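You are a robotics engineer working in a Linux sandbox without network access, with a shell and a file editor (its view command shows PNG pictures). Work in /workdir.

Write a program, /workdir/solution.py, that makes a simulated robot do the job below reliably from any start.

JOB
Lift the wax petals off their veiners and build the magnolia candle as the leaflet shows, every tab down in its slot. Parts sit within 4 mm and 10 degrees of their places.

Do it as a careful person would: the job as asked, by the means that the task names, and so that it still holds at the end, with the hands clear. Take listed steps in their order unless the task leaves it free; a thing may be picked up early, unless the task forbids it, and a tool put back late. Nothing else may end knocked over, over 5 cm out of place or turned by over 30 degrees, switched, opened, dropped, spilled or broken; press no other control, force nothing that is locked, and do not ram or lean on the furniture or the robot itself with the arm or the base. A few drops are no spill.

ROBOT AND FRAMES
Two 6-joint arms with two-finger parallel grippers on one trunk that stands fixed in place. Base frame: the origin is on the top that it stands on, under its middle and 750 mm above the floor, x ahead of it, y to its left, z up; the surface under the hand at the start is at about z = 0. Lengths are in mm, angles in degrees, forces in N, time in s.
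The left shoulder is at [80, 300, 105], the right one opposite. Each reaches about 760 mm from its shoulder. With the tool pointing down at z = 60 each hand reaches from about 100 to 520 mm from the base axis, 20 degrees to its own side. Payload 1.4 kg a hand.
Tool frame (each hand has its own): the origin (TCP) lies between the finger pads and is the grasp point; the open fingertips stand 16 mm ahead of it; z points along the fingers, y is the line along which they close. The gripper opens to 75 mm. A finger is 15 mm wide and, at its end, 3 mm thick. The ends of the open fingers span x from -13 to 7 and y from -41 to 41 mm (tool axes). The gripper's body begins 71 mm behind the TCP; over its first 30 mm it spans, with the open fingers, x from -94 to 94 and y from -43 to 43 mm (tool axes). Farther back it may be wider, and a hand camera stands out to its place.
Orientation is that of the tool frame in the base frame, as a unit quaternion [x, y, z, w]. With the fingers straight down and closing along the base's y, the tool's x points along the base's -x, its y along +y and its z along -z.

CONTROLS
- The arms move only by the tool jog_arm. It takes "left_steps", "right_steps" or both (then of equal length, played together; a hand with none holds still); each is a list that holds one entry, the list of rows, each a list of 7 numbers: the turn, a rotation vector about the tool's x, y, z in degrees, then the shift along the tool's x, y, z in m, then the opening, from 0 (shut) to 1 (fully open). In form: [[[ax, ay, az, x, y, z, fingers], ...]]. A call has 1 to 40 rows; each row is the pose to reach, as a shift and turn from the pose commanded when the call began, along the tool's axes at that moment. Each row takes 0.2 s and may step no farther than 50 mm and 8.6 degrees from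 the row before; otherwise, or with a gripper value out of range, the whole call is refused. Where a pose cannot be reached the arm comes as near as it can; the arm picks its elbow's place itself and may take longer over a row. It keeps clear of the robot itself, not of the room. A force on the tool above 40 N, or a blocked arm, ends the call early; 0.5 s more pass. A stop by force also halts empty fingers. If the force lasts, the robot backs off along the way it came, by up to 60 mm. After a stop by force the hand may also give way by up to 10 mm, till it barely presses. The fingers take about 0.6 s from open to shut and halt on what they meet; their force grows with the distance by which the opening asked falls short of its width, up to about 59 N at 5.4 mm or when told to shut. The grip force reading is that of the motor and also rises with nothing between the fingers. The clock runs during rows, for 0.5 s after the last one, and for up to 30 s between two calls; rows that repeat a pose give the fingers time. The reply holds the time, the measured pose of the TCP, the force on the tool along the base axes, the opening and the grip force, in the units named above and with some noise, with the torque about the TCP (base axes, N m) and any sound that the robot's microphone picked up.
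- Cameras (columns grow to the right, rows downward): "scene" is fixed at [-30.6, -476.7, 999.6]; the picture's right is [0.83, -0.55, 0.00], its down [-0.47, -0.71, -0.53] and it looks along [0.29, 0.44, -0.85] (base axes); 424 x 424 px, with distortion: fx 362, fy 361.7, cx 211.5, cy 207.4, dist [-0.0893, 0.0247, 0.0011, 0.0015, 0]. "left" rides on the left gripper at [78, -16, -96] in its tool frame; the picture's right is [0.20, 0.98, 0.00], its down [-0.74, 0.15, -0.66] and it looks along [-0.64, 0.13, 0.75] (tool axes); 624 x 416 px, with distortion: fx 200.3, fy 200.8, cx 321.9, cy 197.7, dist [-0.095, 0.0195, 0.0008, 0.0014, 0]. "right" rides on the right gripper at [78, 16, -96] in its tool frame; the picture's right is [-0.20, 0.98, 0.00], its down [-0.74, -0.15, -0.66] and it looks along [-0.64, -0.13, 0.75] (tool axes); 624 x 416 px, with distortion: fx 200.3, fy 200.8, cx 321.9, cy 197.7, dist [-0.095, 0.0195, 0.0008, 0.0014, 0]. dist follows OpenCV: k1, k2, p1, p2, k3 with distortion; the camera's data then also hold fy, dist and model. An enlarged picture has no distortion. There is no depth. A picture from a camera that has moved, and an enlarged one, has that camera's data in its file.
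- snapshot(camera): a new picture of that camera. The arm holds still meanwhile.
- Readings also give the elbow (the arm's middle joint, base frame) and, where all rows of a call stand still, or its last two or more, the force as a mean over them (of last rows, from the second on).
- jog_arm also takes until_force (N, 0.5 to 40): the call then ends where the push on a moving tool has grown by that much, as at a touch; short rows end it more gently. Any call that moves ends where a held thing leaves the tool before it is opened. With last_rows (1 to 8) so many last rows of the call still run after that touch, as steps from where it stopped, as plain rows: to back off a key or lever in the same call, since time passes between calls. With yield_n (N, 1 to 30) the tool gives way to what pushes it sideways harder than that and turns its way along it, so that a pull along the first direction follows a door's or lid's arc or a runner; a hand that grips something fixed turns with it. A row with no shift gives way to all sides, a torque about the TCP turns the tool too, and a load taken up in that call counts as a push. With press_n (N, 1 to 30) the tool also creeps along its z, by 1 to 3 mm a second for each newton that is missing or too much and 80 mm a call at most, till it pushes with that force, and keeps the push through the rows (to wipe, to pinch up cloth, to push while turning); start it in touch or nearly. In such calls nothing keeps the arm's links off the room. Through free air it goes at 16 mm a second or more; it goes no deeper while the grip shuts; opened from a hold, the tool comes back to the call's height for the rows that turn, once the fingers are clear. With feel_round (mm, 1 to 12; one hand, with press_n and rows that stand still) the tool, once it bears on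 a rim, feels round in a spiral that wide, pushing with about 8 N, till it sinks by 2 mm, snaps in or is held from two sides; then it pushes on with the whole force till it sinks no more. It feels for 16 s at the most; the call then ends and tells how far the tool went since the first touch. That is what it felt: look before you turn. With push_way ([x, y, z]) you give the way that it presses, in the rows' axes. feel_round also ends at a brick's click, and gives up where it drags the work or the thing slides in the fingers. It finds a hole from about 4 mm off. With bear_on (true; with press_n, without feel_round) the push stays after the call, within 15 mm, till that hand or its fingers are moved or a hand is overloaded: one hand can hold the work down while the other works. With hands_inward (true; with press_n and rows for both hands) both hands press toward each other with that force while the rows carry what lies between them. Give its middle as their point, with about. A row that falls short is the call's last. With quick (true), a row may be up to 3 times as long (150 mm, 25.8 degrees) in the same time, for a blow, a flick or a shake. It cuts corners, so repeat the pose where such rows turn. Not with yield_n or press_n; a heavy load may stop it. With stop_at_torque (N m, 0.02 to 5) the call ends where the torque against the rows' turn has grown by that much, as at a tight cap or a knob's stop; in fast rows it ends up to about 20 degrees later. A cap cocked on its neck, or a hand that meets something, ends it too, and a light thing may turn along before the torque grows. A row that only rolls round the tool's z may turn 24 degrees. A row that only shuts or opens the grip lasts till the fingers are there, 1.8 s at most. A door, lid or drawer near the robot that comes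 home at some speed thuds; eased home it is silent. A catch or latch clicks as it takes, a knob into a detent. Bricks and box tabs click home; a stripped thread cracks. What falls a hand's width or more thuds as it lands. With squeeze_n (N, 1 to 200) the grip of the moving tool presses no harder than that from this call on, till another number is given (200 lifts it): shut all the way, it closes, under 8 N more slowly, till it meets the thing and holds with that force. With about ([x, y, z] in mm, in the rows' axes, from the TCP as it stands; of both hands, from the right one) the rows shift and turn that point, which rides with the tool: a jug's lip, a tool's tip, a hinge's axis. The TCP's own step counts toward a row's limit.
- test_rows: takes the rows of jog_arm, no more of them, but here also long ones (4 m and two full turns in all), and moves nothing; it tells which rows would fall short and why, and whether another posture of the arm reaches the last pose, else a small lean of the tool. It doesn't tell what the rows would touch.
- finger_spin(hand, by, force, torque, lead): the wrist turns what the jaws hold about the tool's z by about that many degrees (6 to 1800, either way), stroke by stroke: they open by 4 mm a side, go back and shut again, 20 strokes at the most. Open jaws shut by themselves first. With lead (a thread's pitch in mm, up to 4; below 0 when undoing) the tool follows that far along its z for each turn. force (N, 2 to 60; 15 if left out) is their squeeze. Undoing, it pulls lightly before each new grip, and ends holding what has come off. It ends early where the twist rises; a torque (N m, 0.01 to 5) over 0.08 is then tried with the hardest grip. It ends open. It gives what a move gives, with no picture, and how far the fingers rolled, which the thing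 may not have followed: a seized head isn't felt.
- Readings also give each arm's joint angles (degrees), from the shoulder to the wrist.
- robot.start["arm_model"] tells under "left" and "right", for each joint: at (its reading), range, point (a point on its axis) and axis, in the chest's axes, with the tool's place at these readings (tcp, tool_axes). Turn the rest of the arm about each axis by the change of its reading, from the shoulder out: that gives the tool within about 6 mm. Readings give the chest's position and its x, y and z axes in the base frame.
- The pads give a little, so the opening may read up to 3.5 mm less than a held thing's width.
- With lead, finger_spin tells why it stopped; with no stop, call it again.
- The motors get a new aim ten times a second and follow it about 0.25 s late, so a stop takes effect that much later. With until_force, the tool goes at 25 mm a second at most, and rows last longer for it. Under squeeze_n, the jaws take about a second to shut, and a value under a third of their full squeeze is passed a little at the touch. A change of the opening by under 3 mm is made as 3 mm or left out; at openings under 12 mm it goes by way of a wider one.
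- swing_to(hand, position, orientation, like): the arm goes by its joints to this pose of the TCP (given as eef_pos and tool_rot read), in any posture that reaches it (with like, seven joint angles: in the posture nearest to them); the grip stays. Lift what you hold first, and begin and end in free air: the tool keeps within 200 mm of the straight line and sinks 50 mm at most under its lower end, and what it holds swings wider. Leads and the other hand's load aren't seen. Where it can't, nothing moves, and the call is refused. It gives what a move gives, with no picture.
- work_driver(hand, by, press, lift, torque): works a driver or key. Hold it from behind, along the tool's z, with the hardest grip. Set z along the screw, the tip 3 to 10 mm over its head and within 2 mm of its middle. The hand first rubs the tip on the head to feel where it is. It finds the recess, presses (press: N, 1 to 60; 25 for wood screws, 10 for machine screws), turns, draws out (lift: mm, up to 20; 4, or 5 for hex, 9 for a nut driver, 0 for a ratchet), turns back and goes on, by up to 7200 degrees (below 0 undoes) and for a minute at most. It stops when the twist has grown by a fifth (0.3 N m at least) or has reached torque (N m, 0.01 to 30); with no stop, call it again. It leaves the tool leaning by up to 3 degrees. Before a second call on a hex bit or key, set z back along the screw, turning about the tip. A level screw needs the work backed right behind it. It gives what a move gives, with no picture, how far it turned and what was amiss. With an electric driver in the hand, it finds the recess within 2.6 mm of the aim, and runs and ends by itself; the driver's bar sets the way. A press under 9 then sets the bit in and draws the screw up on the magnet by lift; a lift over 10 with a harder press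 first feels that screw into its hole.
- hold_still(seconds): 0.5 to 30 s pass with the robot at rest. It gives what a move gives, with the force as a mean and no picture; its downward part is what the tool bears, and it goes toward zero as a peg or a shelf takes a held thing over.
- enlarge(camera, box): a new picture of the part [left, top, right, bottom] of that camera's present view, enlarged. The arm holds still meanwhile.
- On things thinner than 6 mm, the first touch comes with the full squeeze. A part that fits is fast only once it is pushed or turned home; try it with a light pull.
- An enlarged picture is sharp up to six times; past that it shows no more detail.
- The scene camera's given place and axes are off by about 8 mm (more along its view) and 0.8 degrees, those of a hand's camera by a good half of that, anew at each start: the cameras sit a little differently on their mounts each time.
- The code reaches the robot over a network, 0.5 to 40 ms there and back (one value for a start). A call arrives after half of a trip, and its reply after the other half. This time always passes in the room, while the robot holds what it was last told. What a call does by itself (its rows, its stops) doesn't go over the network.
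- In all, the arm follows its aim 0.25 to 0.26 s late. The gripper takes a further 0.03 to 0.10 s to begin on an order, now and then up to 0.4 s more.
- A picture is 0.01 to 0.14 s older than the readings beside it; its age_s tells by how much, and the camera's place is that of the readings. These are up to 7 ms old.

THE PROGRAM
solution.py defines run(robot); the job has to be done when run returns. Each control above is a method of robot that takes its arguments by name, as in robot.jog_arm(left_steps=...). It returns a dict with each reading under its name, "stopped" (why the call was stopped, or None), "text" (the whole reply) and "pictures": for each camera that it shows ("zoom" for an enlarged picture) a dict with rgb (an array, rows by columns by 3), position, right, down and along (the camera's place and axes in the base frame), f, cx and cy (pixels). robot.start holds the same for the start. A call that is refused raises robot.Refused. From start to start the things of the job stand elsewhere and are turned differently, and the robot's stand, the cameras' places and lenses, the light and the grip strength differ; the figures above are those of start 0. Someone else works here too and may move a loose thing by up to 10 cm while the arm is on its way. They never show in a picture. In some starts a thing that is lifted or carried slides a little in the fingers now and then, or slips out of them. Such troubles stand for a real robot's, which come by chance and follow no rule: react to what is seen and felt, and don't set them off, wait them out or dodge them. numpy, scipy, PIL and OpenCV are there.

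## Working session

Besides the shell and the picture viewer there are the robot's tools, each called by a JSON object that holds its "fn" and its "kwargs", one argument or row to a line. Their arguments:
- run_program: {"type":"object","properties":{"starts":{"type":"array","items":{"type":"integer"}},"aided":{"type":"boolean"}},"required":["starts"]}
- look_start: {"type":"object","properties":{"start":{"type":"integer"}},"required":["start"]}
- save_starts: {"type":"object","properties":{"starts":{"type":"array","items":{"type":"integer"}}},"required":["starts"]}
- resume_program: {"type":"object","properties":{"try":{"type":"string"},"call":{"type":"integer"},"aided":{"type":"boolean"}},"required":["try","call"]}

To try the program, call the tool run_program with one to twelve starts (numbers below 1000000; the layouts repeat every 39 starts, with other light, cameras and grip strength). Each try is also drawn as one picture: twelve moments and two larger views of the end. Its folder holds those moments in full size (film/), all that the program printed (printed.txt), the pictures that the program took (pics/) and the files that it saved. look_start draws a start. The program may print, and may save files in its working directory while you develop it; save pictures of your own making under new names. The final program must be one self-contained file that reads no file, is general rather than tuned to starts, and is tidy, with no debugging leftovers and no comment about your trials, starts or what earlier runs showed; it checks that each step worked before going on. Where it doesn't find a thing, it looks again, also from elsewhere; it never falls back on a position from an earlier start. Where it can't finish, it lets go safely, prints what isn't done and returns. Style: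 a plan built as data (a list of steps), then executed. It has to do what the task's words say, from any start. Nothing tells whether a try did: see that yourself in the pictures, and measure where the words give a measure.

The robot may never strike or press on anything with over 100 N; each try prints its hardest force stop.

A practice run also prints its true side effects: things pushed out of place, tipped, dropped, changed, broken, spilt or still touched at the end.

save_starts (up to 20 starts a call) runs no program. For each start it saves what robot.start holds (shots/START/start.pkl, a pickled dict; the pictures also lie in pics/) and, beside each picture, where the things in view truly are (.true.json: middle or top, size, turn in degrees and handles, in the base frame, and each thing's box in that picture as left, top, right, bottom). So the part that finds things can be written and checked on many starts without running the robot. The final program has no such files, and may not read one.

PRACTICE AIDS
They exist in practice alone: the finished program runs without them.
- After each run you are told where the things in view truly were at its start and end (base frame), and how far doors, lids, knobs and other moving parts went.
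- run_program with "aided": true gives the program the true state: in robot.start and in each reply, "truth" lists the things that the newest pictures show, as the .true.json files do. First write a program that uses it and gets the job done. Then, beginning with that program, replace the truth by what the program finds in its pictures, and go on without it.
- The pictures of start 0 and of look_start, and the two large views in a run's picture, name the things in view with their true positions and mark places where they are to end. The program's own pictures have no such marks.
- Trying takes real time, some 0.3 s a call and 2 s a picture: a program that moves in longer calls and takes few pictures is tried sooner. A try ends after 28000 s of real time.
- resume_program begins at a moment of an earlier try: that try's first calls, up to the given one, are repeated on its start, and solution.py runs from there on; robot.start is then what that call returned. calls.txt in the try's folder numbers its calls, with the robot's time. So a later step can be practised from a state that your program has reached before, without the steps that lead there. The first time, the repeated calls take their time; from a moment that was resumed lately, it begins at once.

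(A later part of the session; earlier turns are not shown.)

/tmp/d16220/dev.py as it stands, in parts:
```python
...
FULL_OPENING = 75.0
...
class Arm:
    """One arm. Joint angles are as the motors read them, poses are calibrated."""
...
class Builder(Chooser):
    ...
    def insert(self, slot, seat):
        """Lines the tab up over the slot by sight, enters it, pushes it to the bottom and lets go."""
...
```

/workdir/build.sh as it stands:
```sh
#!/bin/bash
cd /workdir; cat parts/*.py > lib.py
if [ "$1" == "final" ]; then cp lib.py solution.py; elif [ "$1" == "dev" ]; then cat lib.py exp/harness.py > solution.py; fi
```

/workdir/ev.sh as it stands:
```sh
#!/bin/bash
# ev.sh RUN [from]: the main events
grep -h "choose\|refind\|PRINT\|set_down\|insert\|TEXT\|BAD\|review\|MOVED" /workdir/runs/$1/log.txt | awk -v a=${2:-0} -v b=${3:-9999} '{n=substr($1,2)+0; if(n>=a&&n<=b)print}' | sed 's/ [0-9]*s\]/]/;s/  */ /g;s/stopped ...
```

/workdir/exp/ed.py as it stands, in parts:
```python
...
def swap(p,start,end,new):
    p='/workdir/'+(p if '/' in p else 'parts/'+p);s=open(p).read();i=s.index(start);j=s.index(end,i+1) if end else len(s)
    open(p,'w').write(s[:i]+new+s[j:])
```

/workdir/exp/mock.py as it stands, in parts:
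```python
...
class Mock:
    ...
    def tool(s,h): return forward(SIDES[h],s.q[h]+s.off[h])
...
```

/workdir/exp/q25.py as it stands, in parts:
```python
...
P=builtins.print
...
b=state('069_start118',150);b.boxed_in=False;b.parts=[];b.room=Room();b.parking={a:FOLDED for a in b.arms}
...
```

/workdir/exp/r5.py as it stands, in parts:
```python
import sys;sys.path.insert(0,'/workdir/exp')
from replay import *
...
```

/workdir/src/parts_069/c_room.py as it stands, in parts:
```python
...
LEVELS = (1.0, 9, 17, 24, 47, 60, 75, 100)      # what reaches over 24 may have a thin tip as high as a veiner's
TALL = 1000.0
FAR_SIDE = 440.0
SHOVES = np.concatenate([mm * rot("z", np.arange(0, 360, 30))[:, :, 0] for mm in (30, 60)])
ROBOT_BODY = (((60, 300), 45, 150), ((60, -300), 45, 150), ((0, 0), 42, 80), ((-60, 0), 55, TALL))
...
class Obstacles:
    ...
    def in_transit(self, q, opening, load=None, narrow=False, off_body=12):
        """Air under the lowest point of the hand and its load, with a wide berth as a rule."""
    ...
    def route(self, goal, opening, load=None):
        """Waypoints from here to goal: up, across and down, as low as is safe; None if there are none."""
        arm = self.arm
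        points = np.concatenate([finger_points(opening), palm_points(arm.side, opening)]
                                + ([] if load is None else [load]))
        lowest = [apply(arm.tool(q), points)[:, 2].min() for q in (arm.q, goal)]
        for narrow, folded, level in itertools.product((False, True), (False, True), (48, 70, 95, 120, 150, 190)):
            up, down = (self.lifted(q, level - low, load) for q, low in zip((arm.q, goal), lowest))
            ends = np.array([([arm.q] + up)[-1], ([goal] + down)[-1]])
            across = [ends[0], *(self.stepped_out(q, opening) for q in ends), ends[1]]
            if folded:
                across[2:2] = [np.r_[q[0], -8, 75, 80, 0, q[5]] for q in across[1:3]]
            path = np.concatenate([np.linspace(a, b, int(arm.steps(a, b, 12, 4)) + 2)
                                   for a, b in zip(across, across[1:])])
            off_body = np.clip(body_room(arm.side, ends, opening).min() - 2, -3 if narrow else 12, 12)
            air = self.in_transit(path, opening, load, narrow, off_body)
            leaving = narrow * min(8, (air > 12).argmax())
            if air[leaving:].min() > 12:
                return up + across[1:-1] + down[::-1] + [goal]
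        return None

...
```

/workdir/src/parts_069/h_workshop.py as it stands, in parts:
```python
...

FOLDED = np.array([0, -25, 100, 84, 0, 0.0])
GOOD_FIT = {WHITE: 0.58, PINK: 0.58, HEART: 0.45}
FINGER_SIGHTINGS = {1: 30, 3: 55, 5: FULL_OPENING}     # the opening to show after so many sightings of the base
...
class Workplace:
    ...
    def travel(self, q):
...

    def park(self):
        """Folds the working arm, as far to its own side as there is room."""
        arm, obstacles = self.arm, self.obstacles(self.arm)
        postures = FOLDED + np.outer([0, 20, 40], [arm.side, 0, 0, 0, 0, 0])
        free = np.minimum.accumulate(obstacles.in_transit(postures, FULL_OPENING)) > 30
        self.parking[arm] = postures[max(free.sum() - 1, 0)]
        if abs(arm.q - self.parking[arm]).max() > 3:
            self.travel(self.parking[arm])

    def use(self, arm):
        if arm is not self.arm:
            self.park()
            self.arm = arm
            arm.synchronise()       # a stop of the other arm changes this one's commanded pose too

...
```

```bash
cd /workdir; python3 - <<'E'
import sys
sys.path.insert(0,'/workdir/exp'); from ed import *
swap('h_workshop.py','    def park(self):','    def use(self','''    def park(self):
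        """Folds the working arm, as far to its own side as there is room."""
        arm, obstacles = self.arm, self.obstacles(self.arm)
        sweep = FOLDED + np.outer(np.arange(0, 41, 2), [arm.side, 0, 0, 0, 0, 0])
        free = np.minimum.accumulate(obstacles.in_transit(sweep, FULL_OPENING)) > 30
        postures = (q for q in sweep[free][::-4] if obstacles.route(q, FULL_OPENING) is not None)
        self.parking[arm] = next(postures, FOLDED)
        if abs(arm.q - self.parking[arm]).max() > 3:
            self.travel(self.parking[arm])

''')
sub('h_workshop.py','FOLDED = np.array([0, -25, 100, 84, 0, 0.0])\n','')
sub('c_room.py','TALL = 1000.0\n','TALL = 1000.0\nFOLDED = np.array([0, -25, 100, 84, 0, 0.0])\n',
'''        for narrow, folded, level in itertools.product((False, True), (False, True), (48, 70, 95, 120, 150, 190)):
''','''        detours, levels = ("none", "drawn in", "folded"), (48, 70, 95, 120, 150, 190)
        for narrow, detour, level in itertools.product((False, True), detours, levels):
''','''            if folded:
                across[2:2] = [np.r_[q[0], -8, 75, 80, 0, q[5]] for q in across[1:3]]
''','''            drawn_in = [np.r_[q[0], -8, 75, 80, 0, q[5]] for q in across[1:3]]
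            across[2:2] = {"none": [], "drawn in": drawn_in, "folded": [FOLDED]}[detour]
''')
E
cd exp; cat > q26.py <<'E'
from q25 import *
ob=b.obstacles(arm);Arm.follow=lambda s,w,*a,**k:P("follow",np.array(w).round())
b.park();P(b.parking[arm]);P(ob.in_transit(FOLDED[None],75),arm.tool(FOLDED)[:3,3])
E
python3 q26.py; (OMP_NUM_THREADS=1 timeout 400 python3 mock.py s 3 > /tmp/mock3.txt 2>&1 &)
```

```text
follow [[-56.  34.  59.  79.  28. -72.]
 [ 12. -25. 100.  84.   0.   0.]
 [ 12. -25. 100.  84.   0.   0.]]
[ 12. -25. 100.  84.   0.   0.]
[109.99] [234.4  291.86 223.05]
```

```bash
cd /workdir; grep -H "MOVED\|TEXT.*short\|BAD" runs/069_*/log.txt | cut -c10-190; W=150 ./ev.sh 069_start118 640 760
```

```text
start107/log.txt:[368 710s]  TEXT left hand would fall short: row 37, 38, 39, 40 (row 37: the arm would meet the robot's body; short by 13.0 mm and 0.0 degrees; another posture of t
start110/log.txt:[921 1660s]  check_seated -> white 2 0.96 [0.07 0.53 0.54] ok | white 0 0.91 [-0.03  0.23  0.21] ok | white 4 0.90 [0.07 0.24 0.31] ok | white 3 0.92 [0.1  0.41 0.4
start113/log.txt:[651 1091s]   check_seated -> white 4 0.84 [-0.01  0.77  0.85] ok | white 1 0.00 [0.41 0.68 0.26] BAD | white 3 0.83 [0.27 0.6  0.5 ] ok | white 2 0.80 [0.37 0.8  0
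start115/log.txt:[391 718s]  check_seated -> white 2 0.87 [2.01 2.44 1.16] BAD true [273.0, -155.0, 39.0] yaw -180.0 tilt 5
start116/log.txt:[291 534s]  check_seated -> white 4 0.83 [2.02 2.31 1.49] BAD true [385.0, -91.0, 39.0] yaw -36.0 tilt 4
start118/log.txt:[600 1056s]  TEXT right hand would fall short: row 40 (row 40: the arm would meet the robot's body; short by 14.0 mm and 0.0 degrees; no clear posture reaches the l
start118/log.txt:[601 1056s]  TEXT right hand would fall short: row 40 (row 40: the arm would meet the robot's body; short by 16.0 mm and 0.0 degrees; no clear posture reaches the l
start118/log.txt:[651 1144s] TEXT right hand out of reach, approached as far as the arm can: row 5 (row 5: the arm would meet the robot's body; short by 9.0 mm and 1.0 degrees)
[647] C pink None [ 132 -160 15] right B phi 58 side 0 cost 6 left 3.7
[651] TEXT right hand out of reach, approached as far as the arm can: row 5 (row 5: the arm would meet the robot's body; short by 9 mm and 1 degrees)
[652] PRINT seat pink 4 of 5: the right arm stopped short: None
[655] review 9
[666] C pink None [ 129 -159 9] left A phi 88 side 0 TAB cost 6 left 3.7
[680] set_down [191 88 7] yaw -120 tilt 59 roll 0.0
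[687] C pink None [192 87 10] left A phi 40 side 0 cost 3 left 3.7
[697] insert 0 pink left A phi 40 side -0
[723] C pink None [ 459 -381 1] right B phi -112 side 0 TAB cost 9 left 2.4
[735] set_down [174 -95 3] yaw 90 tilt -119 roll 0.0
[745] C pink None [175 -99 5] right B phi -137 side 0 TAB cost 7 left 2.4
[756] set_down [211 -58 3] yaw 180 tilt -119 roll 0.0
```

```bash
cd /workdir; sleep 200; cat /tmp/mock3.txt | cut -c1-150 | head -40; tail -20 exp/mock.py | cut -c1-220; ls exp/log.txt log.txt
```

```text
                    if o==0:
                        for p in s.parts:
                            v=apply(inv(T)@p[1],np.r_[p[0].skin,np.linspace(p[0].tab[1],p[0].tab[-1],12).reshape(-1,3)]);v=v[(v[:,2]<15.2)&(v[:,2]>-20)&(v[:,0]<6.7)&(v[:,0]>-5-.9*(15-v[:,2]))&(abs(v[:,1])<35)]
                            if len(v)>1 and abs(v[:,1].max()+v[:,1].min())<14:
                                s.w[h]=np.ptp(v[:,1])-1;c=(v[:,1].max()+v[:,1].min())/2;s.held=(h,p,pose(at=[0,-c,0])@inv(T)@p[1]);p[1]=T@s.held[2];print('  mock: took',p[0].name,'%.1f off %.1f tip %.1f'%(s.w[h],c,apply(
                    if 'm' in s.trouble and not s.held and s.r.random()<.01:
                        p=min(s.parts,key=lambda p:norm(p[1][:3,3]-T[:3,3]))
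                        if 60<norm(p[1][:3,3]-T[:3,3])<130 and norm(p[1][:2,3]-s.base[:2,3])>60:
                            N=pose(at=rot('z',s.r.uniform(0,360))[:,0]*s.r.uniform(20,100))@p[1];m=apply(N,p[0].middle)
                            if all(norm(m-apply(o[1],o[0].middle))>70 for o in s.parts if o is not p) and all(norm(m-b[:3,3])>70 for b in s.boxes) and norm(m-s.base[:3,3])>110: p[1]=N;print('  mock: MOVED',p[0].name)
        return s.reply()
    def snapshot(s,camera): s.calls+=1;return dict(pictures={camera:s.render(camera,s.lens[camera])})
    def enlarge(s,camera,box):
        l=s.lens[camera];assert 0<=box[0]<box[2]<=624 and 0<=box[1]<box[3]<=416,box
        P=Picture(s.A[camera],l);c=cv2.undistortPoints(((np.reshape(box,(2,1,2))-P.centre)/P.focal),np.eye(3),P.distortion)[:,0];f=624/(c[1,0]-c[0,0]);m=c.mean(0)
        s.calls+=1;return dict(pictures={'zoom':s.render(camera,dict(f=f,cx=312-f*m[0],cy=208-f*m[1]))})
if __name__=='__main__':
    SRC=open('/workdir/solution.py').read()
    for n in map(int,sys.argv[2:]):
        os.system('rm -rf /tmp/mock/%d; mkdir -p /tmp/mock/%d'%(n,n));os.chdir('/tmp/mock/%d'%n);G={'__name__':'lib'};exec(compile(SRC,'/workdir/solution.py','exec'),G);m=Mock(n,sys.argv[1]);t0=time.process_time();G['runls: cannot access 'exp/log.txt': No such file or directory
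ls: cannot access 'log.txt': No such file or directory
```

```bash
cd /workdir; grep "choose\|PRINT" /tmp/mock/3/log.txt | cut -c1-160 | sed -n 1,40p; pkill -f mock.py
```

```text
[139 210s] choose -> white petal None [364.53 386.3   12.55] left A phi 16 side 0 at [34.34  0.   20.83]  cost 5.4 left 5.4
[165 242s] choose -> white petal None [287.79 399.94  12.63] left B phi 16 side 0 at [33.38 -0.   20.55]  cost 4.3 left 4.3
[191 272s] choose -> white petal None [341.32 482.14  12.68] left A phi 24 side 0 at [35.23  0.   21.23]  cost 3.3 left 3.2
[205 294s] PRINT seat white petal 3 of 5: the left arm stopped short: left the tool
[218 313s] choose -> white petal None [249.22 501.37  12.11] left B phi 16 side 0 at [33.38 -0.   20.55]  cost 3.3 left 3.2
[243 343s] choose -> white petal None [387.77 203.82  12.63] left A phi 32 side 0 at [36.06  0.   21.75]  cost 2.3 left 2.1
[269 375s] choose -> white petal None [351.38 195.5   12.56] left A phi 40 side 0 at [36.81  0.   22.38]  cost 2.3 left 1.1
[286 405s] choose -> white petal None [297.96 450.02  12.96] left B phi 0 side 0 at [31.43 -0.   20.42]  cost 1.1 left 1.1
[317 443s] choose -> heart None [ 202.33 -120.9    14.61] left B phi 0 side 0 at [-0.5  0.   8. ]  cost 1.1 left 1.0
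[341 478s] choose -> pink petal None [421.74 108.78   8.71] left B phi 28 side 0 at [23.62 -0.   31.47]  cost 10.0 left 10.1
[367 510s] choose -> pink petal None [158.87  27.67   8.73] left A phi 58 side 0 at [25.84  0.   33.54]  cost 10.2 left 8.9
[384 541s] choose -> pink petal None [318.61 379.32   8.61] left A phi 28 side 0 at [24.5   0.   31.94]  cost 8.8 left 8.9
[409 574s] choose -> pink petal 1 [ 5.73 17.64 36.87] left B phi -20 side 0 at [19.11 -0.   28.27]  cost 7.7 left 7.7
[436 602s] choose -> pink petal None [253.47 -30.71   9.05] left A phi 64 side 0 at [26.    0.   33.94]  cost 6.2 left 4.9
[454 635s] choose -> pink petal None [319.96 379.41   9.05] left A phi 28 side 0 at [24.5   0.   31.94]  cost 4.8 left 4.9
[473 658s] PRINT seat pink petal 3 of 5: the left arm stopped short: left the tool
[483 673s] choose -> pink petal None [314.55 328.05   8.55] left A phi 64 side 0 at [26.    0.   33.94]  cost 6.2 left 4.9
[499 699s] choose -> pink petal None [255.32 379.55   8.69] left A phi 28 side 0 at [24.5   0.   31.94]  cost 4.9 left 4.9
[511 717s] PRINT seat pink petal 3 of 5: the left arm stopped short: left the tool
[523 736s] choose -> pink petal None [315.59 327.64   9.29] left A phi 58 side 0 at [25.84  0.   33.54]  cost 6.2 left 4.9
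[538 761s] choose -> pink petal None [254.61 379.76   8.62] left A phi 28 side 0 at [24.5   0.   31.94]  cost 4.9 left 4.9
[563 791s] choose -> pink petal None [ 410.87 -160.88    8.71] right B phi 34 side 0 at [24.   -0.   31.64]  cost 5.1 left 3.6
[580 819s] choose -> pink petal None [215.    88.34   9.17] left A phi 40 side 0 at [25.14  0.   32.5 ]  cost 3.9 left 3.6
[609 861s] choose -> pink petal None [ 294.44 -155.66    8.71] right B phi 34 side 0 at [24.   -0.   31.64]  cost 4.3 left 2.3
[628 893s] choose -> pink petal None [425.12 142.98   8.67] left B phi 22 side 0 at [23.22 -0.   31.34]  cost 2.6 left 2.3
[643 920s] PRINT seat pink petal 5 of 5: the left arm stopped short: left the tool
[654 935s] choose -> pink petal None [225.21 177.61   8.71] left A phi 48 side -16 at [28.6  38.85 42.51] PUSH [ 0. 46.  0.] cost 11.6 left 2.3
[671 964s] choose -> pink petal None [225.19 177.88   8.81] left A phi 69 side -18 at [29.31 38.78 42.24] PUSH [ 0. 46.  0.] cost 13.2 left 2.3
[689 993s] choose -> pink petal None [225.25 177.85   8.99] left B phi 39 side 1 at [28.63 38.85 42.49] PUSH [ 0. 46.  0.] cost 15.2 left 2.3
[692 998s] PRINT seat pink petal 5 of 5: the pink petal isn't where it was
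[699 1010s] choose -> pink petal None [225.28 177.68   8.82] right B phi 48 side -17 at [26.39 31.26 38.21] PUSH [ 0. 37.  0.] cost 16.8 left 2.3
[705 1023s] PRINT seat pink petal 5 of 5: the pink petal isn't where it was
[715 1041s] choose -> pink petal None [225.2  177.61   8.97] right B phi 57 side -40 at [28.81 38.85 42.4 ] PUSH [ 0. 46.  0.] cost 17.6 left 2.3
[743 1091s] choose -> pink petal None [225.35 177.79   8.8 ] right B phi 39 side 1 at [  7.8  -25.74   6.82] PUSH [ -0. -67.   0.] cost 18.3 left 2.3
[859 1265s] PRINT seat pink petal 5 of 5: no pink petal can be taken
```

```bash
cd /workdir; ./build.sh final; awk 'length>120' solution.py; ./build.sh dev; cp -r parts src/parts_070
```

```text
(no output)
```

{"fn": "run_program", "kwargs": {
  "starts": [117,119,120,121,122,123,124,125,126,127,128,129],
  "aided": true
}}

```text
start 117: the program ran to its end; ended at 1202 s after 706 calls; force stops 0; side effects: none; picture: runs/070_start117/film.png
truly, at the start (base frame, mm): large white petal middle [193.0, 114.0, 2.0], turned 24.0 degrees; large white petal middle [171.0, 290.0, 5.0], turned 96.0 degrees; large white petal middle [296.0, 485.0, 2.0], turned -126.0 degrees; large white petal middle [479.0, 293.0, 2.0], turned 84.0 degrees; large white petal middle [463.0, 111.0, 2.0], turned 150.0 degrees; small pink petal middle [456.0, -45.0, 2.0], turned -165.0 degrees; small pink petal middle [242.0, 24.0, 2.0], turned 12.0 degrees; small pink petal middle [253.0, -343.0, 2.0], turned 84.0 degrees; small pink petal middle [338.0, -51.0, 2.0], turned 81.0 degrees; small pink petal middle [153.0, -120.0, 2.0], turned 80.0 degrees; yellow candle heart middle [501.0, -409.0, 26.0], turned 30.0 degrees; peg block middle [395.0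, -325.0, 8.0], turned -90.0 degrees; large casting veiner middle [399.0, 330.0, 19.0], turned 0.0 degrees; large casting veiner middle [399.0, 245.0, 19.0], turned 0.0 degrees; small casting veiner middle [392.0, -240.0, 22.0], turned 0.0 degrees; small casting veiner middle [267.0, -295.0, 22.0], turned 0.0 degrees
truly, at the end (base frame, mm): large white petal middle [316.0, -13.0, 39.0], turned -108.0 degrees; large white petal middle [385.0, 9.0, 39.0], turned -36.0 degrees; large white petal middle [316.0, 103.0, 39.0], turned 108.0 degrees; large white petal middle [385.0, 81.0, 39.0], turned 36.0 degrees; large white petal middle [274.0, 45.0, 39.0], turned -180.0 degrees; small pink petal middle [306.0, 66.0, 52.0], turned 144.0 degrees; small pink petal middle [346.0, 11.0, 52.0], turned -72.0 degrees; small pink petal middle [347.0, 79.0, 52.0], turned 72.0 degrees; small pink petal middle [371.0, 45.0, 52.0], turned 0.0 degrees; small pink petal middle [306.0, 24.0, 52.0], turned -144.0 degrees; yellow candle heart middle [335.0, 45.0, 50.0], turned 95.0 degrees; large casting veiner middle [274.0, 385.0, 19.0], turned 0.0 degrees; large casting veiner middle [214.0, 300.0, 19.0], turned -12.0 degrees; small casting veiner middle [267.0, -295.0, 22.0], turned 0.0 degrees; large casting veiner middle [274.0, 215.0, 19.0], turned 0.0 degrees; large casting veiner middle [399.0, 330.0, 19.0], turned 0.0 degrees
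The magnolia candle is built.

start 119: the program ran to its end; ended at 1107 s after 647 calls; force stops 0; side effects: none; picture: runs/070_start119/film.png
truly, at the start (base frame, mm): large white petal middle [171.0, 236.0, 2.0], turned 47.0 degrees; large white petal middle [176.0, 409.0, 2.0], turned 159.0 degrees; large white petal middle [142.0, 554.0, 2.0], turned 16.0 degrees; large white petal middle [489.0, 429.0, 2.0], turned -18.0 degrees; large white petal middle [476.0, 219.0, 2.0], turned -92.0 degrees; small pink petal middle [235.0, -284.0, 2.0], turned 81.0 degrees; small pink petal middle [267.0, 252.0, 2.0], turned 172.0 degrees; small pink petal middle [173.0, -37.0, 2.0], turned 158.0 degrees; small pink petal middle [464.0, 59.0, 2.0], turned 157.0 degrees; small pink petal middle [359.0, -277.0, 2.0], turned 73.0 degrees; yellow candle heart middle [371.0, 54.0, 26.0], turned 14.0 degrees; large casting veiner middle [399.0, 345.0, 19.0], turned 0.0 degrees; peg block middle [395.0, -225.0, 8.0], turned -90.0 degrees; large casting veiner middle [274.0, 315.0, 19.0], turned 0.0 degrees; large casting veiner middle [399.0, 430.0, 19.0], turned 0.0 degrees; large casting veiner middle [274.0, 400.0, 19.0], turned 0.0 degrees
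truly, at the end (base frame, mm): large white petal middle [385.0, 181.0, 39.0], turned 36.0 degrees; large white petal middle [316.0, 87.0, 39.0], turned -108.0 degrees; large white petal middle [385.0, 109.0, 39.0], turned -36.0 degrees; large white petal middle [316.0, 204.0, 39.0], turned 108.0 degrees; large white petal middle [273.0, 145.0, 39.0], turned -180.0 degrees; small pink petal middle [306.0, 124.0, 52.0], turned -144.0 degrees; small pink petal middle [346.0, 111.0, 52.0], turned -72.0 degrees; small pink petal middle [371.0, 145.0, 52.0], turned 0.0 degrees; small pink petal middle [306.0, 166.0, 52.0], turned 144.0 degrees; small pink petal middle [346.0, 179.0, 52.0], turned 72.0 degrees; yellow candle heart middle [335.0, 145.0, 50.0], turned -9.0 degrees; large casting veiner middle [274.0, 400.0, 19.0], turned 0.0 degrees; large casting veiner middle [274.0, 485.0, 19.0], turned 0.0 degrees; large casting veiner middle [274.0, 315.0, 19.0], turned 0.0 degrees; small casting veiner middle [267.0, -195.0, 22.0], turned 0.0 degrees; large casting veiner middle [399.0, 430.0, 19.0], turned 0.0 degrees
The magnolia candle is built.

start 120: the program ran to its end; ended at 1156 s after 686 calls; force stops 0; side effects: none; picture: runs/070_start120/film.png
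truly, at the start (base frame, mm): large white petal middle [273.0, 126.0, 27.0], turned 3.0 degrees; large white petal middle [240.0, 209.0, 27.0], turned -7.0 degrees; large white petal middle [374.0, 338.0, 2.0], turned 60.0 degrees; large white petal middle [212.0, 13.0, 2.0], turned 121.0 degrees; large white petal middle [463.0, -27.0, 2.0], turned -77.0 degrees; small pink petal middle [460.0, -370.0, 2.0], turned -167.0 degrees; small pink petal middle [465.0, -146.0, 2.0], turned 95.0 degrees; small pink petal middle [353.0, -173.0, 2.0], turned -171.0 degrees; small pink petal middle [197.0, -372.0, 2.0], turned -104.0 degrees; small pink petal middle [181.0, -95.0, 2.0], turned 79.0 degrees; yellow candle heart middle [445.0, -284.0, 26.0], turned -85.0 degrees; small casting veiner middle [392.0, -255.0, 22.0], turned 0.0 degrees; small casting veiner middle [392.0, -340.0, 22.0], turned 0.0 degrees; large casting veiner middle [399.0, 230.0, 19.0], turned 0.0 degrees; large casting veiner middle [274.0, 285.0, 19.0], turned 0.0 degrees; small casting veiner middle [267.0, -310.0, 22.0], turned 0.0 degrees
truly, at the end (base frame, mm): large white petal middle [316.0, 4.0, 39.0], turned 108.0 degrees; large white petal middle [273.0, -55.0, 39.0], turned 180.0 degrees; large white petal middle [316.0, -113.0, 39.0], turned -108.0 degrees; large white petal middle [385.0, -19.0, 39.0], turned 36.0 degrees; large white petal middle [385.0, -91.0, 39.0], turned -36.0 degrees; small pink petal middle [371.0, -55.0, 52.0], turned 0.0 degrees; small pink petal middle [347.0, -89.0, 52.0], turned -72.0 degrees; small pink petal middle [306.0, -34.0, 52.0], turned 144.0 degrees; small pink petal middle [346.0, -21.0, 52.0], turned 72.0 degrees; small pink petal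 middle [306.0, -76.0, 52.0], turned -144.0 degrees; yellow candle heart middle [335.0, -55.0, 50.0], turned -48.0 degrees; small casting veiner middle [267.0, -395.0, 22.0], turned 0.0 degrees; small casting veiner middle [267.0, -310.0, 22.0], turned 0.0 degrees; large casting veiner middle [274.0, 285.0, 19.0], turned 0.0 degrees; small casting veiner middle [267.0, -225.0, 22.0], turned 0.0 degrees; peg block middle [395.0, -425.0, 8.0], turned -90.0 degrees
move any white petal out of the flower's way: something is in the right hand's way
The magnolia candle is built.

start 121: the program ran to its end; ended at 1120 s after 662 calls; force stops 0; side effects: none; picture: runs/070_start121/film.png
truly, at the start (base frame, mm): large white petal middle [413.0, 190.0, 2.0], turned 49.0 degrees; large white petal middle [400.0, 470.0, 2.0], turned -29.0 degrees; large white petal middle [418.0, 293.0, 2.0], turned -134.0 degrees; large white petal middle [327.0, 366.0, 27.0], turned -4.0 degrees; small pink petal middle [443.0, -229.0, 2.0], turned -119.0 degrees; small pink petal middle [401.0, -17.0, 2.0], turned 86.0 degrees; small pink petal middle [392.0, -350.0, 2.0], turned 175.0 degrees; small pink petal middle [433.0, -134.0, 2.0], turned 40.0 degrees; small pink petal middle [100.0, 32.0, 2.0], turned 84.0 degrees; yellow candle heart middle [103.0, -157.0, 26.0], turned -82.0 degrees; large casting veiner middle [349.0, 295.0, 19.0], turned 0.0 degrees; peg block middle [345.0, -275.0, 8.0], turned -90.0 degrees; large casting veiner middle [317.0, 366.0, 19.0], turned -4.0 degrees; small casting veiner middle [342.0, -190.0, 22.0], turned 0.0 degrees; large casting veiner middle [224.0, 265.0, 19.0], turned 0.0 degrees; large casting veiner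 middle [224.0, 350.0, 19.0], turned 0.0 degrees
truly, at the end (base frame, mm): large white petal middle [266.0, 37.0, 39.0], turned -108.0 degrees; large white petal middle [335.0, 131.0, 39.0], turned 36.0 degrees; large white petal middle [266.0, 153.0, 39.0], turned 108.0 degrees; large white petal middle [224.0, 95.0, 39.0], turned -180.0 degrees; large white petal middle [335.0, 59.0, 39.0], turned -36.0 degrees; small pink petal middle [256.0, 116.0, 52.0], turned 144.0 degrees; small pink petal middle [256.0, 74.0, 52.0], turned -144.0 degrees; small pink petal middle [296.0, 129.0, 52.0], turned 72.0 degrees; small pink petal middle [297.0, 61.0, 52.0], turned -72.0 degrees; small pink petal middle [321.0, 95.0, 52.0], turned 0.0 degrees; yellow candle heart middle [285.0, 95.0, 50.0], turned -65.0 degrees; large casting veiner middle [147.0, 455.0, 19.0], turned 22.0 degrees; large casting veiner middle [224.0, 350.0, 19.0], turned 0.0 degrees; small casting veiner middle [217.0, -245.0, 22.0], turned 0.0 degrees; large casting veiner middle [317.0, 366.0, 19.0], turned -4.0 degrees; large casting veiner middle [224.0, 265.0, 19.0], turned 0.0 degrees
seat pink petal 5 of 5: the left arm stopped short: stopped in row 7 (left hand): the held thing left the tool; the commanded pose is now the measured one
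The magnolia candle is built.

start 122: the program ran to its end; ended at 1069 s after 643 calls; force stops 0; side effects: none; picture: runs/070_start122/film.png
truly, at the start (base frame, mm): large white petal middle [323.0, -38.0, 2.0], turned -121.0 degrees; large white petal middle [303.0, 92.0, 27.0], turned 2.0 degrees; large white petal middle [505.0, 156.0, 2.0], turned 166.0 degrees; large white petal middle [116.0, 147.0, 2.0], turned 93.0 degrees; large white petal middle [167.0, 11.0, 2.0], turned 158.0 degrees; small pink petal middle [343.0, -283.0, 2.0], turned -166.0 degrees; small pink petal middle [540.0, -510.0, 2.0], turned 148.0 degrees; small pink petal middle [142.0, -473.0, 2.0], turned 121.0 degrees; small pink petal middle [428.0, -601.0, 2.0], turned 162.0 degrees; small pink petal middle [544.0, -401.0, 2.0], turned 108.0 degrees; small casting veiner middle [267.0, -495.0, 22.0], turned 0.0 degrees; large casting veiner middle [274.0, 185.0, 19.0], turned 0.0 degrees; large casting veiner middle [399.0, 130.0, 19.0], turned 0.0 degrees; small casting veiner middle [267.0, -410.0, 22.0], turned 0.0 degrees; large casting veiner middle [293.0, 92.0, 19.0], turned 2.0 degrees; peg block middle [395.0, -525.0, 8.0], turned -90.0 degrees
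truly, at the end (base frame, mm): large white petal middle [274.0, -155.0, 39.0], turned -180.0 degrees; large white petal middle [385.0, -119.0, 39.0], turned 36.0 degrees; large white petal middle [385.0, -191.0, 39.0], turned -36.0 degrees; large white petal middle [316.0, -213.0, 39.0], turned -108.0 degrees; large white petal middle [316.0, -97.0, 39.0], turned 108.0 degrees; small pink petal middle [306.0, -176.0, 52.0], turned -144.0 degrees; small pink petal middle [306.0, -134.0, 52.0], turned 144.0 degrees; small pink petal middle [371.0, -154.0, 52.0], turned 0.0 degrees; small pink petal middle [346.0, -189.0, 52.0], turned -72.0 degrees; small pink petal middle [347.0, -121.0, 52.0], turned 72.0 degrees; yellow candle heart middle [335.0, -155.0, 50.0], turned 26.0 degrees; small casting veiner middle [267.0, -410.0, 22.0], turned 0.0 degrees; small casting veiner middle [267.0, -325.0, 22.0], turned 0.0 degrees; small casting veiner middle [267.0, -495.0, 22.0], turned 0.0 degrees; large casting veiner middle [274.0, 185.0, 19.0], turned 0.0 degrees; small casting veiner middle [392.0, -440.0, 22.0], turned 0.0 degrees
The magnolia candle is built.

start 123: the program ran to its end; ended at 1227 s after 719 calls; force stops 0; side effects: none; picture: runs/070_start123/film.png
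truly, at the start (base frame, mm): large white petal middle [171.0, 188.0, 2.0], turned 53.0 degrees; large white petal middle [456.0, 35.0, 2.0], turned 97.0 degrees; large white petal middle [238.0, 385.0, 27.0], turned 16.0 degrees; large white petal middle [440.0, 177.0, 2.0], turned 101.0 degrees; large white petal middle [304.0, 480.0, 2.0], turned 147.0 degrees; small pink petal middle [435.0, -76.0, 2.0], turned -110.0 degrees; small pink petal middle [559.0, -354.0, 2.0], turned -131.0 degrees; small pink petal middle [499.0, -228.0, 2.0], turned -103.0 degrees; small pink petal middle [197.0, 32.0, 2.0], turned -116.0 degrees; small pink petal middle [146.0, -54.0, 2.0], turned -135.0 degrees; yellow candle heart middle [470.0, -267.0, 26.0], turned -179.0 degrees; large casting veiner middle [399.0, 330.0, 19.0], turned 0.0 degrees; large casting veiner middle [399.0, 245.0, 19.0], turned 0.0 degrees; peg block middle [395.0, -325.0, 8.0], turned -90.0 degrees; small casting veiner middle [392.0, -240.0, 22.0], turned 0.0 degrees; large casting veiner middle [274.0, 300.0, 19.0], turned 0.0 degrees
truly, at the end (base frame, mm): large white petal middle [273.0, 45.0, 39.0], turned 180.0 degrees; large white petal middle [316.0, 104.0, 39.0], turned 108.0 degrees; large white petal middle [316.0, -13.0, 39.0], turned -108.0 degrees; large white petal middle [385.0, 9.0, 39.0], turned -36.0 degrees; large white petal middle [385.0, 81.0, 39.0], turned 36.0 degrees; small pink petal middle [306.0, 24.0, 52.0], turned -144.0 degrees; small pink petal middle [346.0, 11.0, 52.0], turned -72.0 degrees; small pink petal middle [346.0, 79.0, 52.0], turned 72.0 degrees; small pink petal middle [306.0, 66.0, 52.0], turned 144.0 degrees; small pink petal middle [371.0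, 45.0, 52.0], turned 0.0 degrees; yellow candle heart middle [335.0, 45.0, 50.0], turned -117.0 degrees; large casting veiner middle [229.0, 382.0, 19.0], turned 16.0 degrees; large casting veiner middle [274.0, 300.0, 19.0], turned 0.0 degrees; small casting veiner middle [267.0, -295.0, 22.0], turned 0.0 degrees; large casting veiner middle [274.0, 215.0, 19.0], turned 0.0 degrees; small casting veiner middle [267.0, -210.0, 22.0], turned 0.0 degrees
seat white petal 5 of 5: something is in the left hand's way
seat pink petal 5 of 5: the pink petal isn't where it was
The magnolia candle is built.

start 124: the program ran to its end; ended at 1286 s after 753 calls; force stops 0; side effects: none; picture: runs/070_start124/film.png
truly, at the start (base frame, mm): large white petal middle [128.0, -112.0, 2.0], turned -155.0 degrees; large white petal middle [250.0, 206.0, 18.0], turned 49.0 degrees; large white petal middle [457.0, -242.0, 2.0], turned 74.0 degrees; large white petal middle [477.0, 197.0, 2.0], turned -70.0 degrees; small pink petal middle [186.0, -284.0, 2.0], turned -153.0 degrees; small pink petal middle [125.0, -431.0, 2.0], turned 63.0 degrees; small pink petal middle [170.0, -542.0, 2.0], turned -13.0 degrees; small pink petal middle [494.0, -525.0, 2.0], turned 116.0 degrees; small pink petal middle [448.0, -385.0, 2.0], turned -175.0 degrees; yellow candle heart middle [354.0, -579.0, 26.0], turned -129.0 degrees; small casting veiner middle [267.0, -495.0, 22.0], turned 0.0 degrees; large casting veiner middle [263.0, 217.0, 19.0], turned 28.0 degrees; large casting veiner middle [399.0, 130.0, 19.0], turned 0.0 degrees; small casting veiner middle [267.0, -410.0, 22.0], turned 0.0 degrees; large casting veiner middle [274.0, 100.0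, 19.0], turned 0.0 degrees; peg block middle [395.0, -525.0, 8.0], turned -90.0 degrees
truly, at the end (base frame, mm): large white petal middle [316.0, -96.0, 39.0], turned 108.0 degrees; large white petal middle [385.0, -191.0, 39.0], turned -36.0 degrees; large white petal middle [273.0, -155.0, 39.0], turned 180.0 degrees; large white petal middle [385.0, -119.0, 39.0], turned 36.0 degrees; large white petal middle [316.0, -213.0, 39.0], turned -108.0 degrees; small pink petal middle [306.0, -134.0, 52.0], turned 144.0 degrees; small pink petal middle [346.0, -121.0, 52.0], turned 72.0 degrees; small pink petal middle [371.0, -155.0, 52.0], turned 0.0 degrees; small pink petal middle [306.0, -176.0, 52.0], turned -144.0 degrees; small pink petal middle [346.0, -189.0, 52.0], turned -72.0 degrees; yellow candle heart middle [335.0, -155.0, 50.0], turned 92.0 degrees; small casting veiner middle [267.0, -410.0, 22.0], turned 0.0 degrees; small casting veiner middle [267.0, -495.0, 22.0], turned 0.0 degrees; small casting veiner middle [267.0, -325.0, 22.0], turned 0.0 degrees; large casting veiner middle [265.0, 217.0, 19.0], turned 29.0 degrees; small casting veiner middle [392.0, -440.0, 22.0], turned 0.0 degrees
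seat white petal 3 of 5: something is in the left hand's way
seat white petal 5 of 5: something is in the left hand's way
seat white petal 5 of 5: the left arm stopped short: stopped in row 14 (left hand): the arm was blocked (forearm on something outside); the commanded pose is now the measured one
The magnolia candle is built.

start 125: the program ran to its end; ended at 1094 s after 660 calls; force stops 0; side effects: none; picture: runs/070_start125/film.png
truly, at the start (base frame, mm): large white petal middle [460.0, -46.0, 2.0], turned -4.0 degrees; large white petal middle [284.0, 100.0, 27.0], turned 0.0 degrees; large white petal middle [148.0, 3.0, 2.0], turned -128.0 degrees; large white petal middle [466.0, 47.0, 9.0], turned -178.0 degrees; large white petal middle [405.0, 167.0, 6.0], turned 59.0 degrees; small pink petal middle [477.0, -255.0, 2.0], turned 20.0 degrees; small pink petal middle [280.0, -576.0, 2.0], turned 153.0 degrees; small pink petal middle [186.0, -504.0, 2.0], turned 83.0 degrees; small pink petal middle [334.0, -248.0, 2.0], turned 63.0 degrees; yellow candle heart middle [125.0, -478.0, 26.0], turned -159.0 degrees; small casting veiner middle [392.0, -355.0, 22.0], turned 0.0 degrees; small casting veiner middle [267.0, -325.0, 22.0], turned 0.0 degrees; large casting veiner middle [439.0, 152.0, 19.0], turned -29.0 degrees; small casting veiner middle [392.0, -440.0, 22.0], turned 0.0 degrees; flower base middle [335.0, -155.0, 18.0], turned -90.0 degrees; large casting veiner middle [274.0, 185.0, 19.0], turned 0.0 degrees
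truly, at the end (base frame, mm): large white petal middle [384.0, -192.0, 39.0], turned -36.0 degrees; large white petal middle [385.0, -119.0, 39.0], turned 36.0 degrees; large white petal middle [316.0, -97.0, 39.0], turned 108.0 degrees; large white petal middle [273.0, -155.0, 39.0], turned 180.0 degrees; large white petal middle [315.0, -213.0, 39.0], turned -108.0 degrees; small pink petal middle [371.0, -156.0, 52.0], turned 0.0 degrees; small pink petal middle [346.0, -189.0, 52.0], turned -72.0 degrees; small pink petal middle [306.0, -176.0, 52.0], turned -144.0 degrees; small pink petal middle [306.0, -134.0, 52.0], turned 144.0 degrees; small pink petal middle [347.0, -121.0, 52.0], turned 72.0 degrees; yellow candle heart middle [335.0, -155.0, 50.0], turned 39.0 degrees; small casting veiner middle [267.0, -410.0, 22.0], turned 0.0 degrees; small casting veiner middle [267.0, -325.0, 22.0], turned 0.0 degrees; small casting veiner middle [267.0, -495.0, 22.0], turned 0.0 degrees; large casting veiner middle [274.0, 185.0, 19.0], turned 0.0 degrees; small casting veiner middle [392.0, -440.0, 22.0], turned 0.0 degrees
seat pink petal 3 of 5: the pink petal isn't where it was
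The magnolia candle is built.

start 126: the program ran to its end; ended at 1234 s after 751 calls; force stops 0; side effects: none; picture: runs/070_start126/film.png
truly, at the start (base frame, mm): large white petal middle [514.0, 419.0, 2.0], turned 87.0 degrees; large white petal middle [163.0, 379.0, 27.0], turned 27.0 degrees; large white petal middle [159.0, 229.0, 2.0], turned -22.0 degrees; large white petal middle [449.0, 244.0, 2.0], turned 72.0 degrees; large white petal middle [384.0, 532.0, 2.0], turned 130.0 degrees; small pink petal middle [205.0, -45.0, 2.0], turned -83.0 degrees; small pink petal middle [467.0, 69.0, 2.0], turned -124.0 degrees; small pink petal middle [310.0, 27.0, 2.0], turned -154.0 degrees; small pink petal middle [490.0, -72.0, 2.0], turned 76.0 degrees; small pink petal middle [198.0, -271.0, 2.0], turned 64.0 degrees; yellow candle heart middle [121.0, -54.0, 26.0], turned 58.0 degrees; peg block middle [395.0, -225.0, 8.0], turned -90.0 degrees; small casting veiner middle [392.0, -140.0, 22.0], turned 0.0 degrees; small casting veiner middle [267.0, -195.0, 22.0], turned 0.0 degrees; large casting veiner middle [274.0, 485.0, 19.0], turned 0.0 degrees; small casting veiner middle [392.0, -55.0, 22.0], turned 0.0 degrees
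truly, at the end (base frame, mm): large white petal middle [274.0, 145.0, 39.0], turned -180.0 degrees; large white petal middle [316.0, 204.0, 39.0], turned 108.0 degrees; large white petal middle [385.0, 109.0, 39.0], turned -36.0 degrees; large white petal middle [385.0, 181.0, 39.0], turned 36.0 degrees; large white petal middle [316.0, 87.0, 39.0], turned -108.0 degrees; small pink petal middle [306.0, 124.0, 52.0], turned -144.0 degrees; small pink petal middle [306.0, 166.0, 52.0], turned 144.0 degrees; small pink petal middle [346.0, 179.0, 52.0], turned 72.0 degrees; small pink petal middle [347.0, 111.0, 52.0], turned -72.0 degrees; small pink petal middle [371.0, 145.0, 52.0], turned 0.0 degrees; yellow candle heart middle [335.0, 145.0, 50.0], turned 117.0 degrees; large casting veiner middle [154.0, 375.0, 19.0], turned 27.0 degrees; large casting veiner middle [274.0, 485.0, 19.0], turned 0.0 degrees; large casting veiner middle [274.0, 315.0, 19.0], turned 0.0 degrees; small casting veiner middle [267.0, -195.0, 22.0], turned 0.0 degrees; peg block middle [395.0, -225.0, 8.0], turned -90.0 degrees
seat white petal 5 of 5: something is in the left hand's way
seat pink petal 5 of 5: the pink petal isn't where it was
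The magnolia candle is built.

start 127: the program ran to its end; ended at 1047 s after 646 calls; force stops 0; side effects: none; picture: runs/070_start127/film.png
truly, at the start (base frame, mm): large white petal middle [164.0, 235.0, 2.0], turned -65.0 degrees; large white petal middle [254.0, 505.0, 23.0], turned -173.0 degrees; large white petal middle [107.0, 587.0, 2.0], turned 76.0 degrees; large white petal middle [421.0, 416.0, 9.0], turned 131.0 degrees; large white petal middle [405.0, 596.0, 2.0], turned -43.0 degrees; small pink petal middle [196.0, 161.0, 2.0], turned 142.0 degrees; small pink petal middle [450.0, 318.0, 2.0], turned 54.0 degrees; small pink petal middle [266.0, -78.0, 2.0], turned -26.0 degrees; small pink petal middle [457.0, 91.0, 2.0], turned -42.0 degrees; small pink petal middle [220.0, -182.0, 2.0], turned -70.0 degrees; yellow candle heart middle [102.0, 156.0, 26.0], turned 101.0 degrees; flower base middle [335.0, 245.0, 18.0], turned -90.0 degrees; large casting veiner middle [372.0, 453.0, 19.0], turned 0.0 degrees; large casting veiner middle [274.0, 415.0, 19.0], turned 0.0 degrees; peg block middle [395.0, -125.0, 8.0], turned -90.0 degrees; leaflet middle [614.0, 229.0, 133.0], turned -87.0 degrees
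truly, at the end (base frame, mm): large white petal middle [316.0, 303.0, 39.0], turned 108.0 degrees; large white petal middle [273.0, 245.0, 39.0], turned 180.0 degrees; large white petal middle [385.0, 209.0, 39.0], turned -36.0 degrees; large white petal middle [385.0, 281.0, 39.0], turned 36.0 degrees; large white petal middle [316.0, 186.0, 39.0], turned -108.0 degrees; small pink petal middle [346.0, 279.0, 52.0], turned 72.0 degrees; small pink petal middle [306.0, 266.0, 52.0], turned 144.0 degrees; small pink petal middle [371.0, 245.0, 52.0], turned 0.0 degrees; small pink petal middle [346.0, 211.0, 52.0], turned -72.0 degrees; small pink petal middle [306.0, 224.0, 52.0], turned -144.0 degrees; yellow candle heart middle [335.0, 245.0, 50.0], turned 122.0 degrees; large casting veiner middle [274.0, 415.0, 19.0], turned 0.0 degrees; large casting veiner middle [209.0, 505.0, 19.0], turned 12.0 degrees; large casting veiner middle [372.0, 453.0, 19.0], turned 0.0 degrees; large casting veiner middle [274.0, 585.0, 19.0], turned 0.0 degrees; flower base middle [335.0, 245.0, 18.0], turned -90.0 degrees
The magnolia candle is built.

start 128: the program ran to its end; ended at 1081 s after 644 calls; force stops 0; side effects: none; picture: runs/070_start128/film.png
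truly, at the start (base frame, mm): large white petal middle [184.0, 239.0, 2.0], turned -175.0 degrees; large white petal middle [288.0, 199.0, 27.0], turned -5.0 degrees; large white petal middle [501.0, 306.0, 2.0], turned 75.0 degrees; large white petal middle [437.0, 69.0, 2.0], turned 50.0 degrees; large white petal middle [103.0, 11.0, 2.0], turned -116.0 degrees; small pink petal middle [228.0, -126.0, 2.0], turned 43.0 degrees; small pink petal middle [479.0, -139.0, 2.0], turned -55.0 degrees; small pink petal middle [294.0, -543.0, 2.0], turned -97.0 degrees; small pink petal middle [475.0, -36.0, 2.0], turned 118.0 degrees; small pink petal middle [380.0, -319.0, 2.0], turned 100.0 degrees; yellow candle heart middle [480.0, -318.0, 26.0], turned 35.0 degrees; small casting veiner middle [392.0, -255.0, 22.0], turned 0.0 degrees; large casting veiner middle [399.0, 230.0, 19.0], turned 0.0 degrees; small casting veiner middle [345.0, -349.0, 22.0], turned -21.0 degrees; large casting veiner middle [274.0, 285.0, 19.0], turned 0.0 degrees; small casting veiner middle [267.0, -310.0, 22.0], turned 0.0 degrees
truly, at the end (base frame, mm): large white petal middle [385.0, -19.0, 39.0], turned 36.0 degrees; large white petal middle [273.0, -55.0, 39.0], turned -180.0 degrees; large white petal middle [316.0, -114.0, 39.0], turned -108.0 degrees; large white petal middle [316.0, 3.0, 39.0], turned 108.0 degrees; large white petal middle [385.0, -91.0, 39.0], turned -36.0 degrees; small pink petal middle [371.0, -55.0, 52.0], turned 0.0 degrees; small pink petal middle [346.0, -21.0, 52.0], turned 72.0 degrees; small pink petal middle [346.0, -89.0, 52.0], turned -72.0 degrees; small pink petal middle [306.0, -76.0, 52.0], turned -144.0 degrees; small pink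 petal middle [306.0, -34.0, 52.0], turned 144.0 degrees; yellow candle heart middle [335.0, -55.0, 50.0], turned 74.0 degrees; small casting veiner middle [267.0, -395.0, 22.0], turned 0.0 degrees; small casting veiner middle [267.0, -310.0, 22.0], turned 0.0 degrees; large casting veiner middle [274.0, 285.0, 19.0], turned 0.0 degrees; small casting veiner middle [345.0, -349.0, 22.0], turned -21.0 degrees; small casting veiner middle [267.0, -225.0, 22.0], turned 0.0 degrees
The magnolia candle is built.

start 129: the program ran to its end; ended at 1255 s after 765 calls; force stops 0; side effects: none; picture: runs/070_start129/film.png
truly, at the start (base frame, mm): large white petal middle [414.0, 98.0, 2.0], turned -151.0 degrees; large white petal middle [45.0, 158.0, 2.0], turned -154.0 degrees; large white petal middle [361.0, 453.0, 2.0], turned 69.0 degrees; large white petal middle [141.0, 142.0, 2.0], turned -106.0 degrees; large white petal middle [457.0, 278.0, 4.0], turned -137.0 degrees; small pink petal middle [406.0, -140.0, 2.0], turned 174.0 degrees; small pink petal middle [244.0, -413.0, 2.0], turned 145.0 degrees; small pink petal middle [116.0, -114.0, 2.0], turned 155.0 degrees; small pink petal middle [274.0, 118.0, 2.0], turned 90.0 degrees; small pink petal middle [413.0, -8.0, 2.0], turned 70.0 degrees; yellow candle heart middle [338.0, -125.0, 26.0], turned -36.0 degrees; large casting veiner middle [414.0, 304.0, 19.0], turned -25.0 degrees; small casting veiner middle [342.0, -290.0, 22.0], turned 0.0 degrees; large casting veiner middle [349.0, 195.0, 19.0], turned 0.0 degrees; peg block middle [345.0, -375.0, 8.0], turned -90.0 degrees; small casting veiner middle [342.0, -205.0, 22.0], turned 0.0 degrees
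truly, at the end (base frame, mm): large white petal middle [335.0, 31.0, 39.0], turned 36.0 degrees; large white petal middle [266.0, 53.0, 39.0], turned 108.0 degrees; large white petal middle [335.0, -41.0, 39.0], turned -36.0 degrees; large white petal middle [266.0, -64.0, 39.0], turned -108.0 degrees; large white petal middle [224.0, -5.0, 39.0], turned -180.0 degrees; small pink petal middle [256.0, 16.0, 52.0], turned 144.0 degrees; small pink petal middle [297.0, -39.0, 52.0], turned -72.0 degrees; small pink petal middle [296.0, 29.0, 52.0], turned 72.0 degrees; small pink petal middle [256.0, -26.0, 52.0], turned -144.0 degrees; small pink petal middle [321.0, -5.0, 52.0], turned 0.0 degrees; yellow candle heart middle [285.0, -5.0, 50.0], turned -13.0 degrees; small casting veiner middle [217.0, -345.0, 22.0], turned 0.0 degrees; large casting veiner middle [224.0, 335.0, 19.0], turned 0.0 degrees; small casting veiner middle [217.0, -260.0, 22.0], turned 0.0 degrees; peg block middle [345.0, -375.0, 8.0], turned -90.0 degrees; large casting veiner middle [224.0, 250.0, 19.0], turned 0.0 degrees
seat white petal 3 of 5: the white petal can't be made out between the fingers
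The magnolia candle is built.
```

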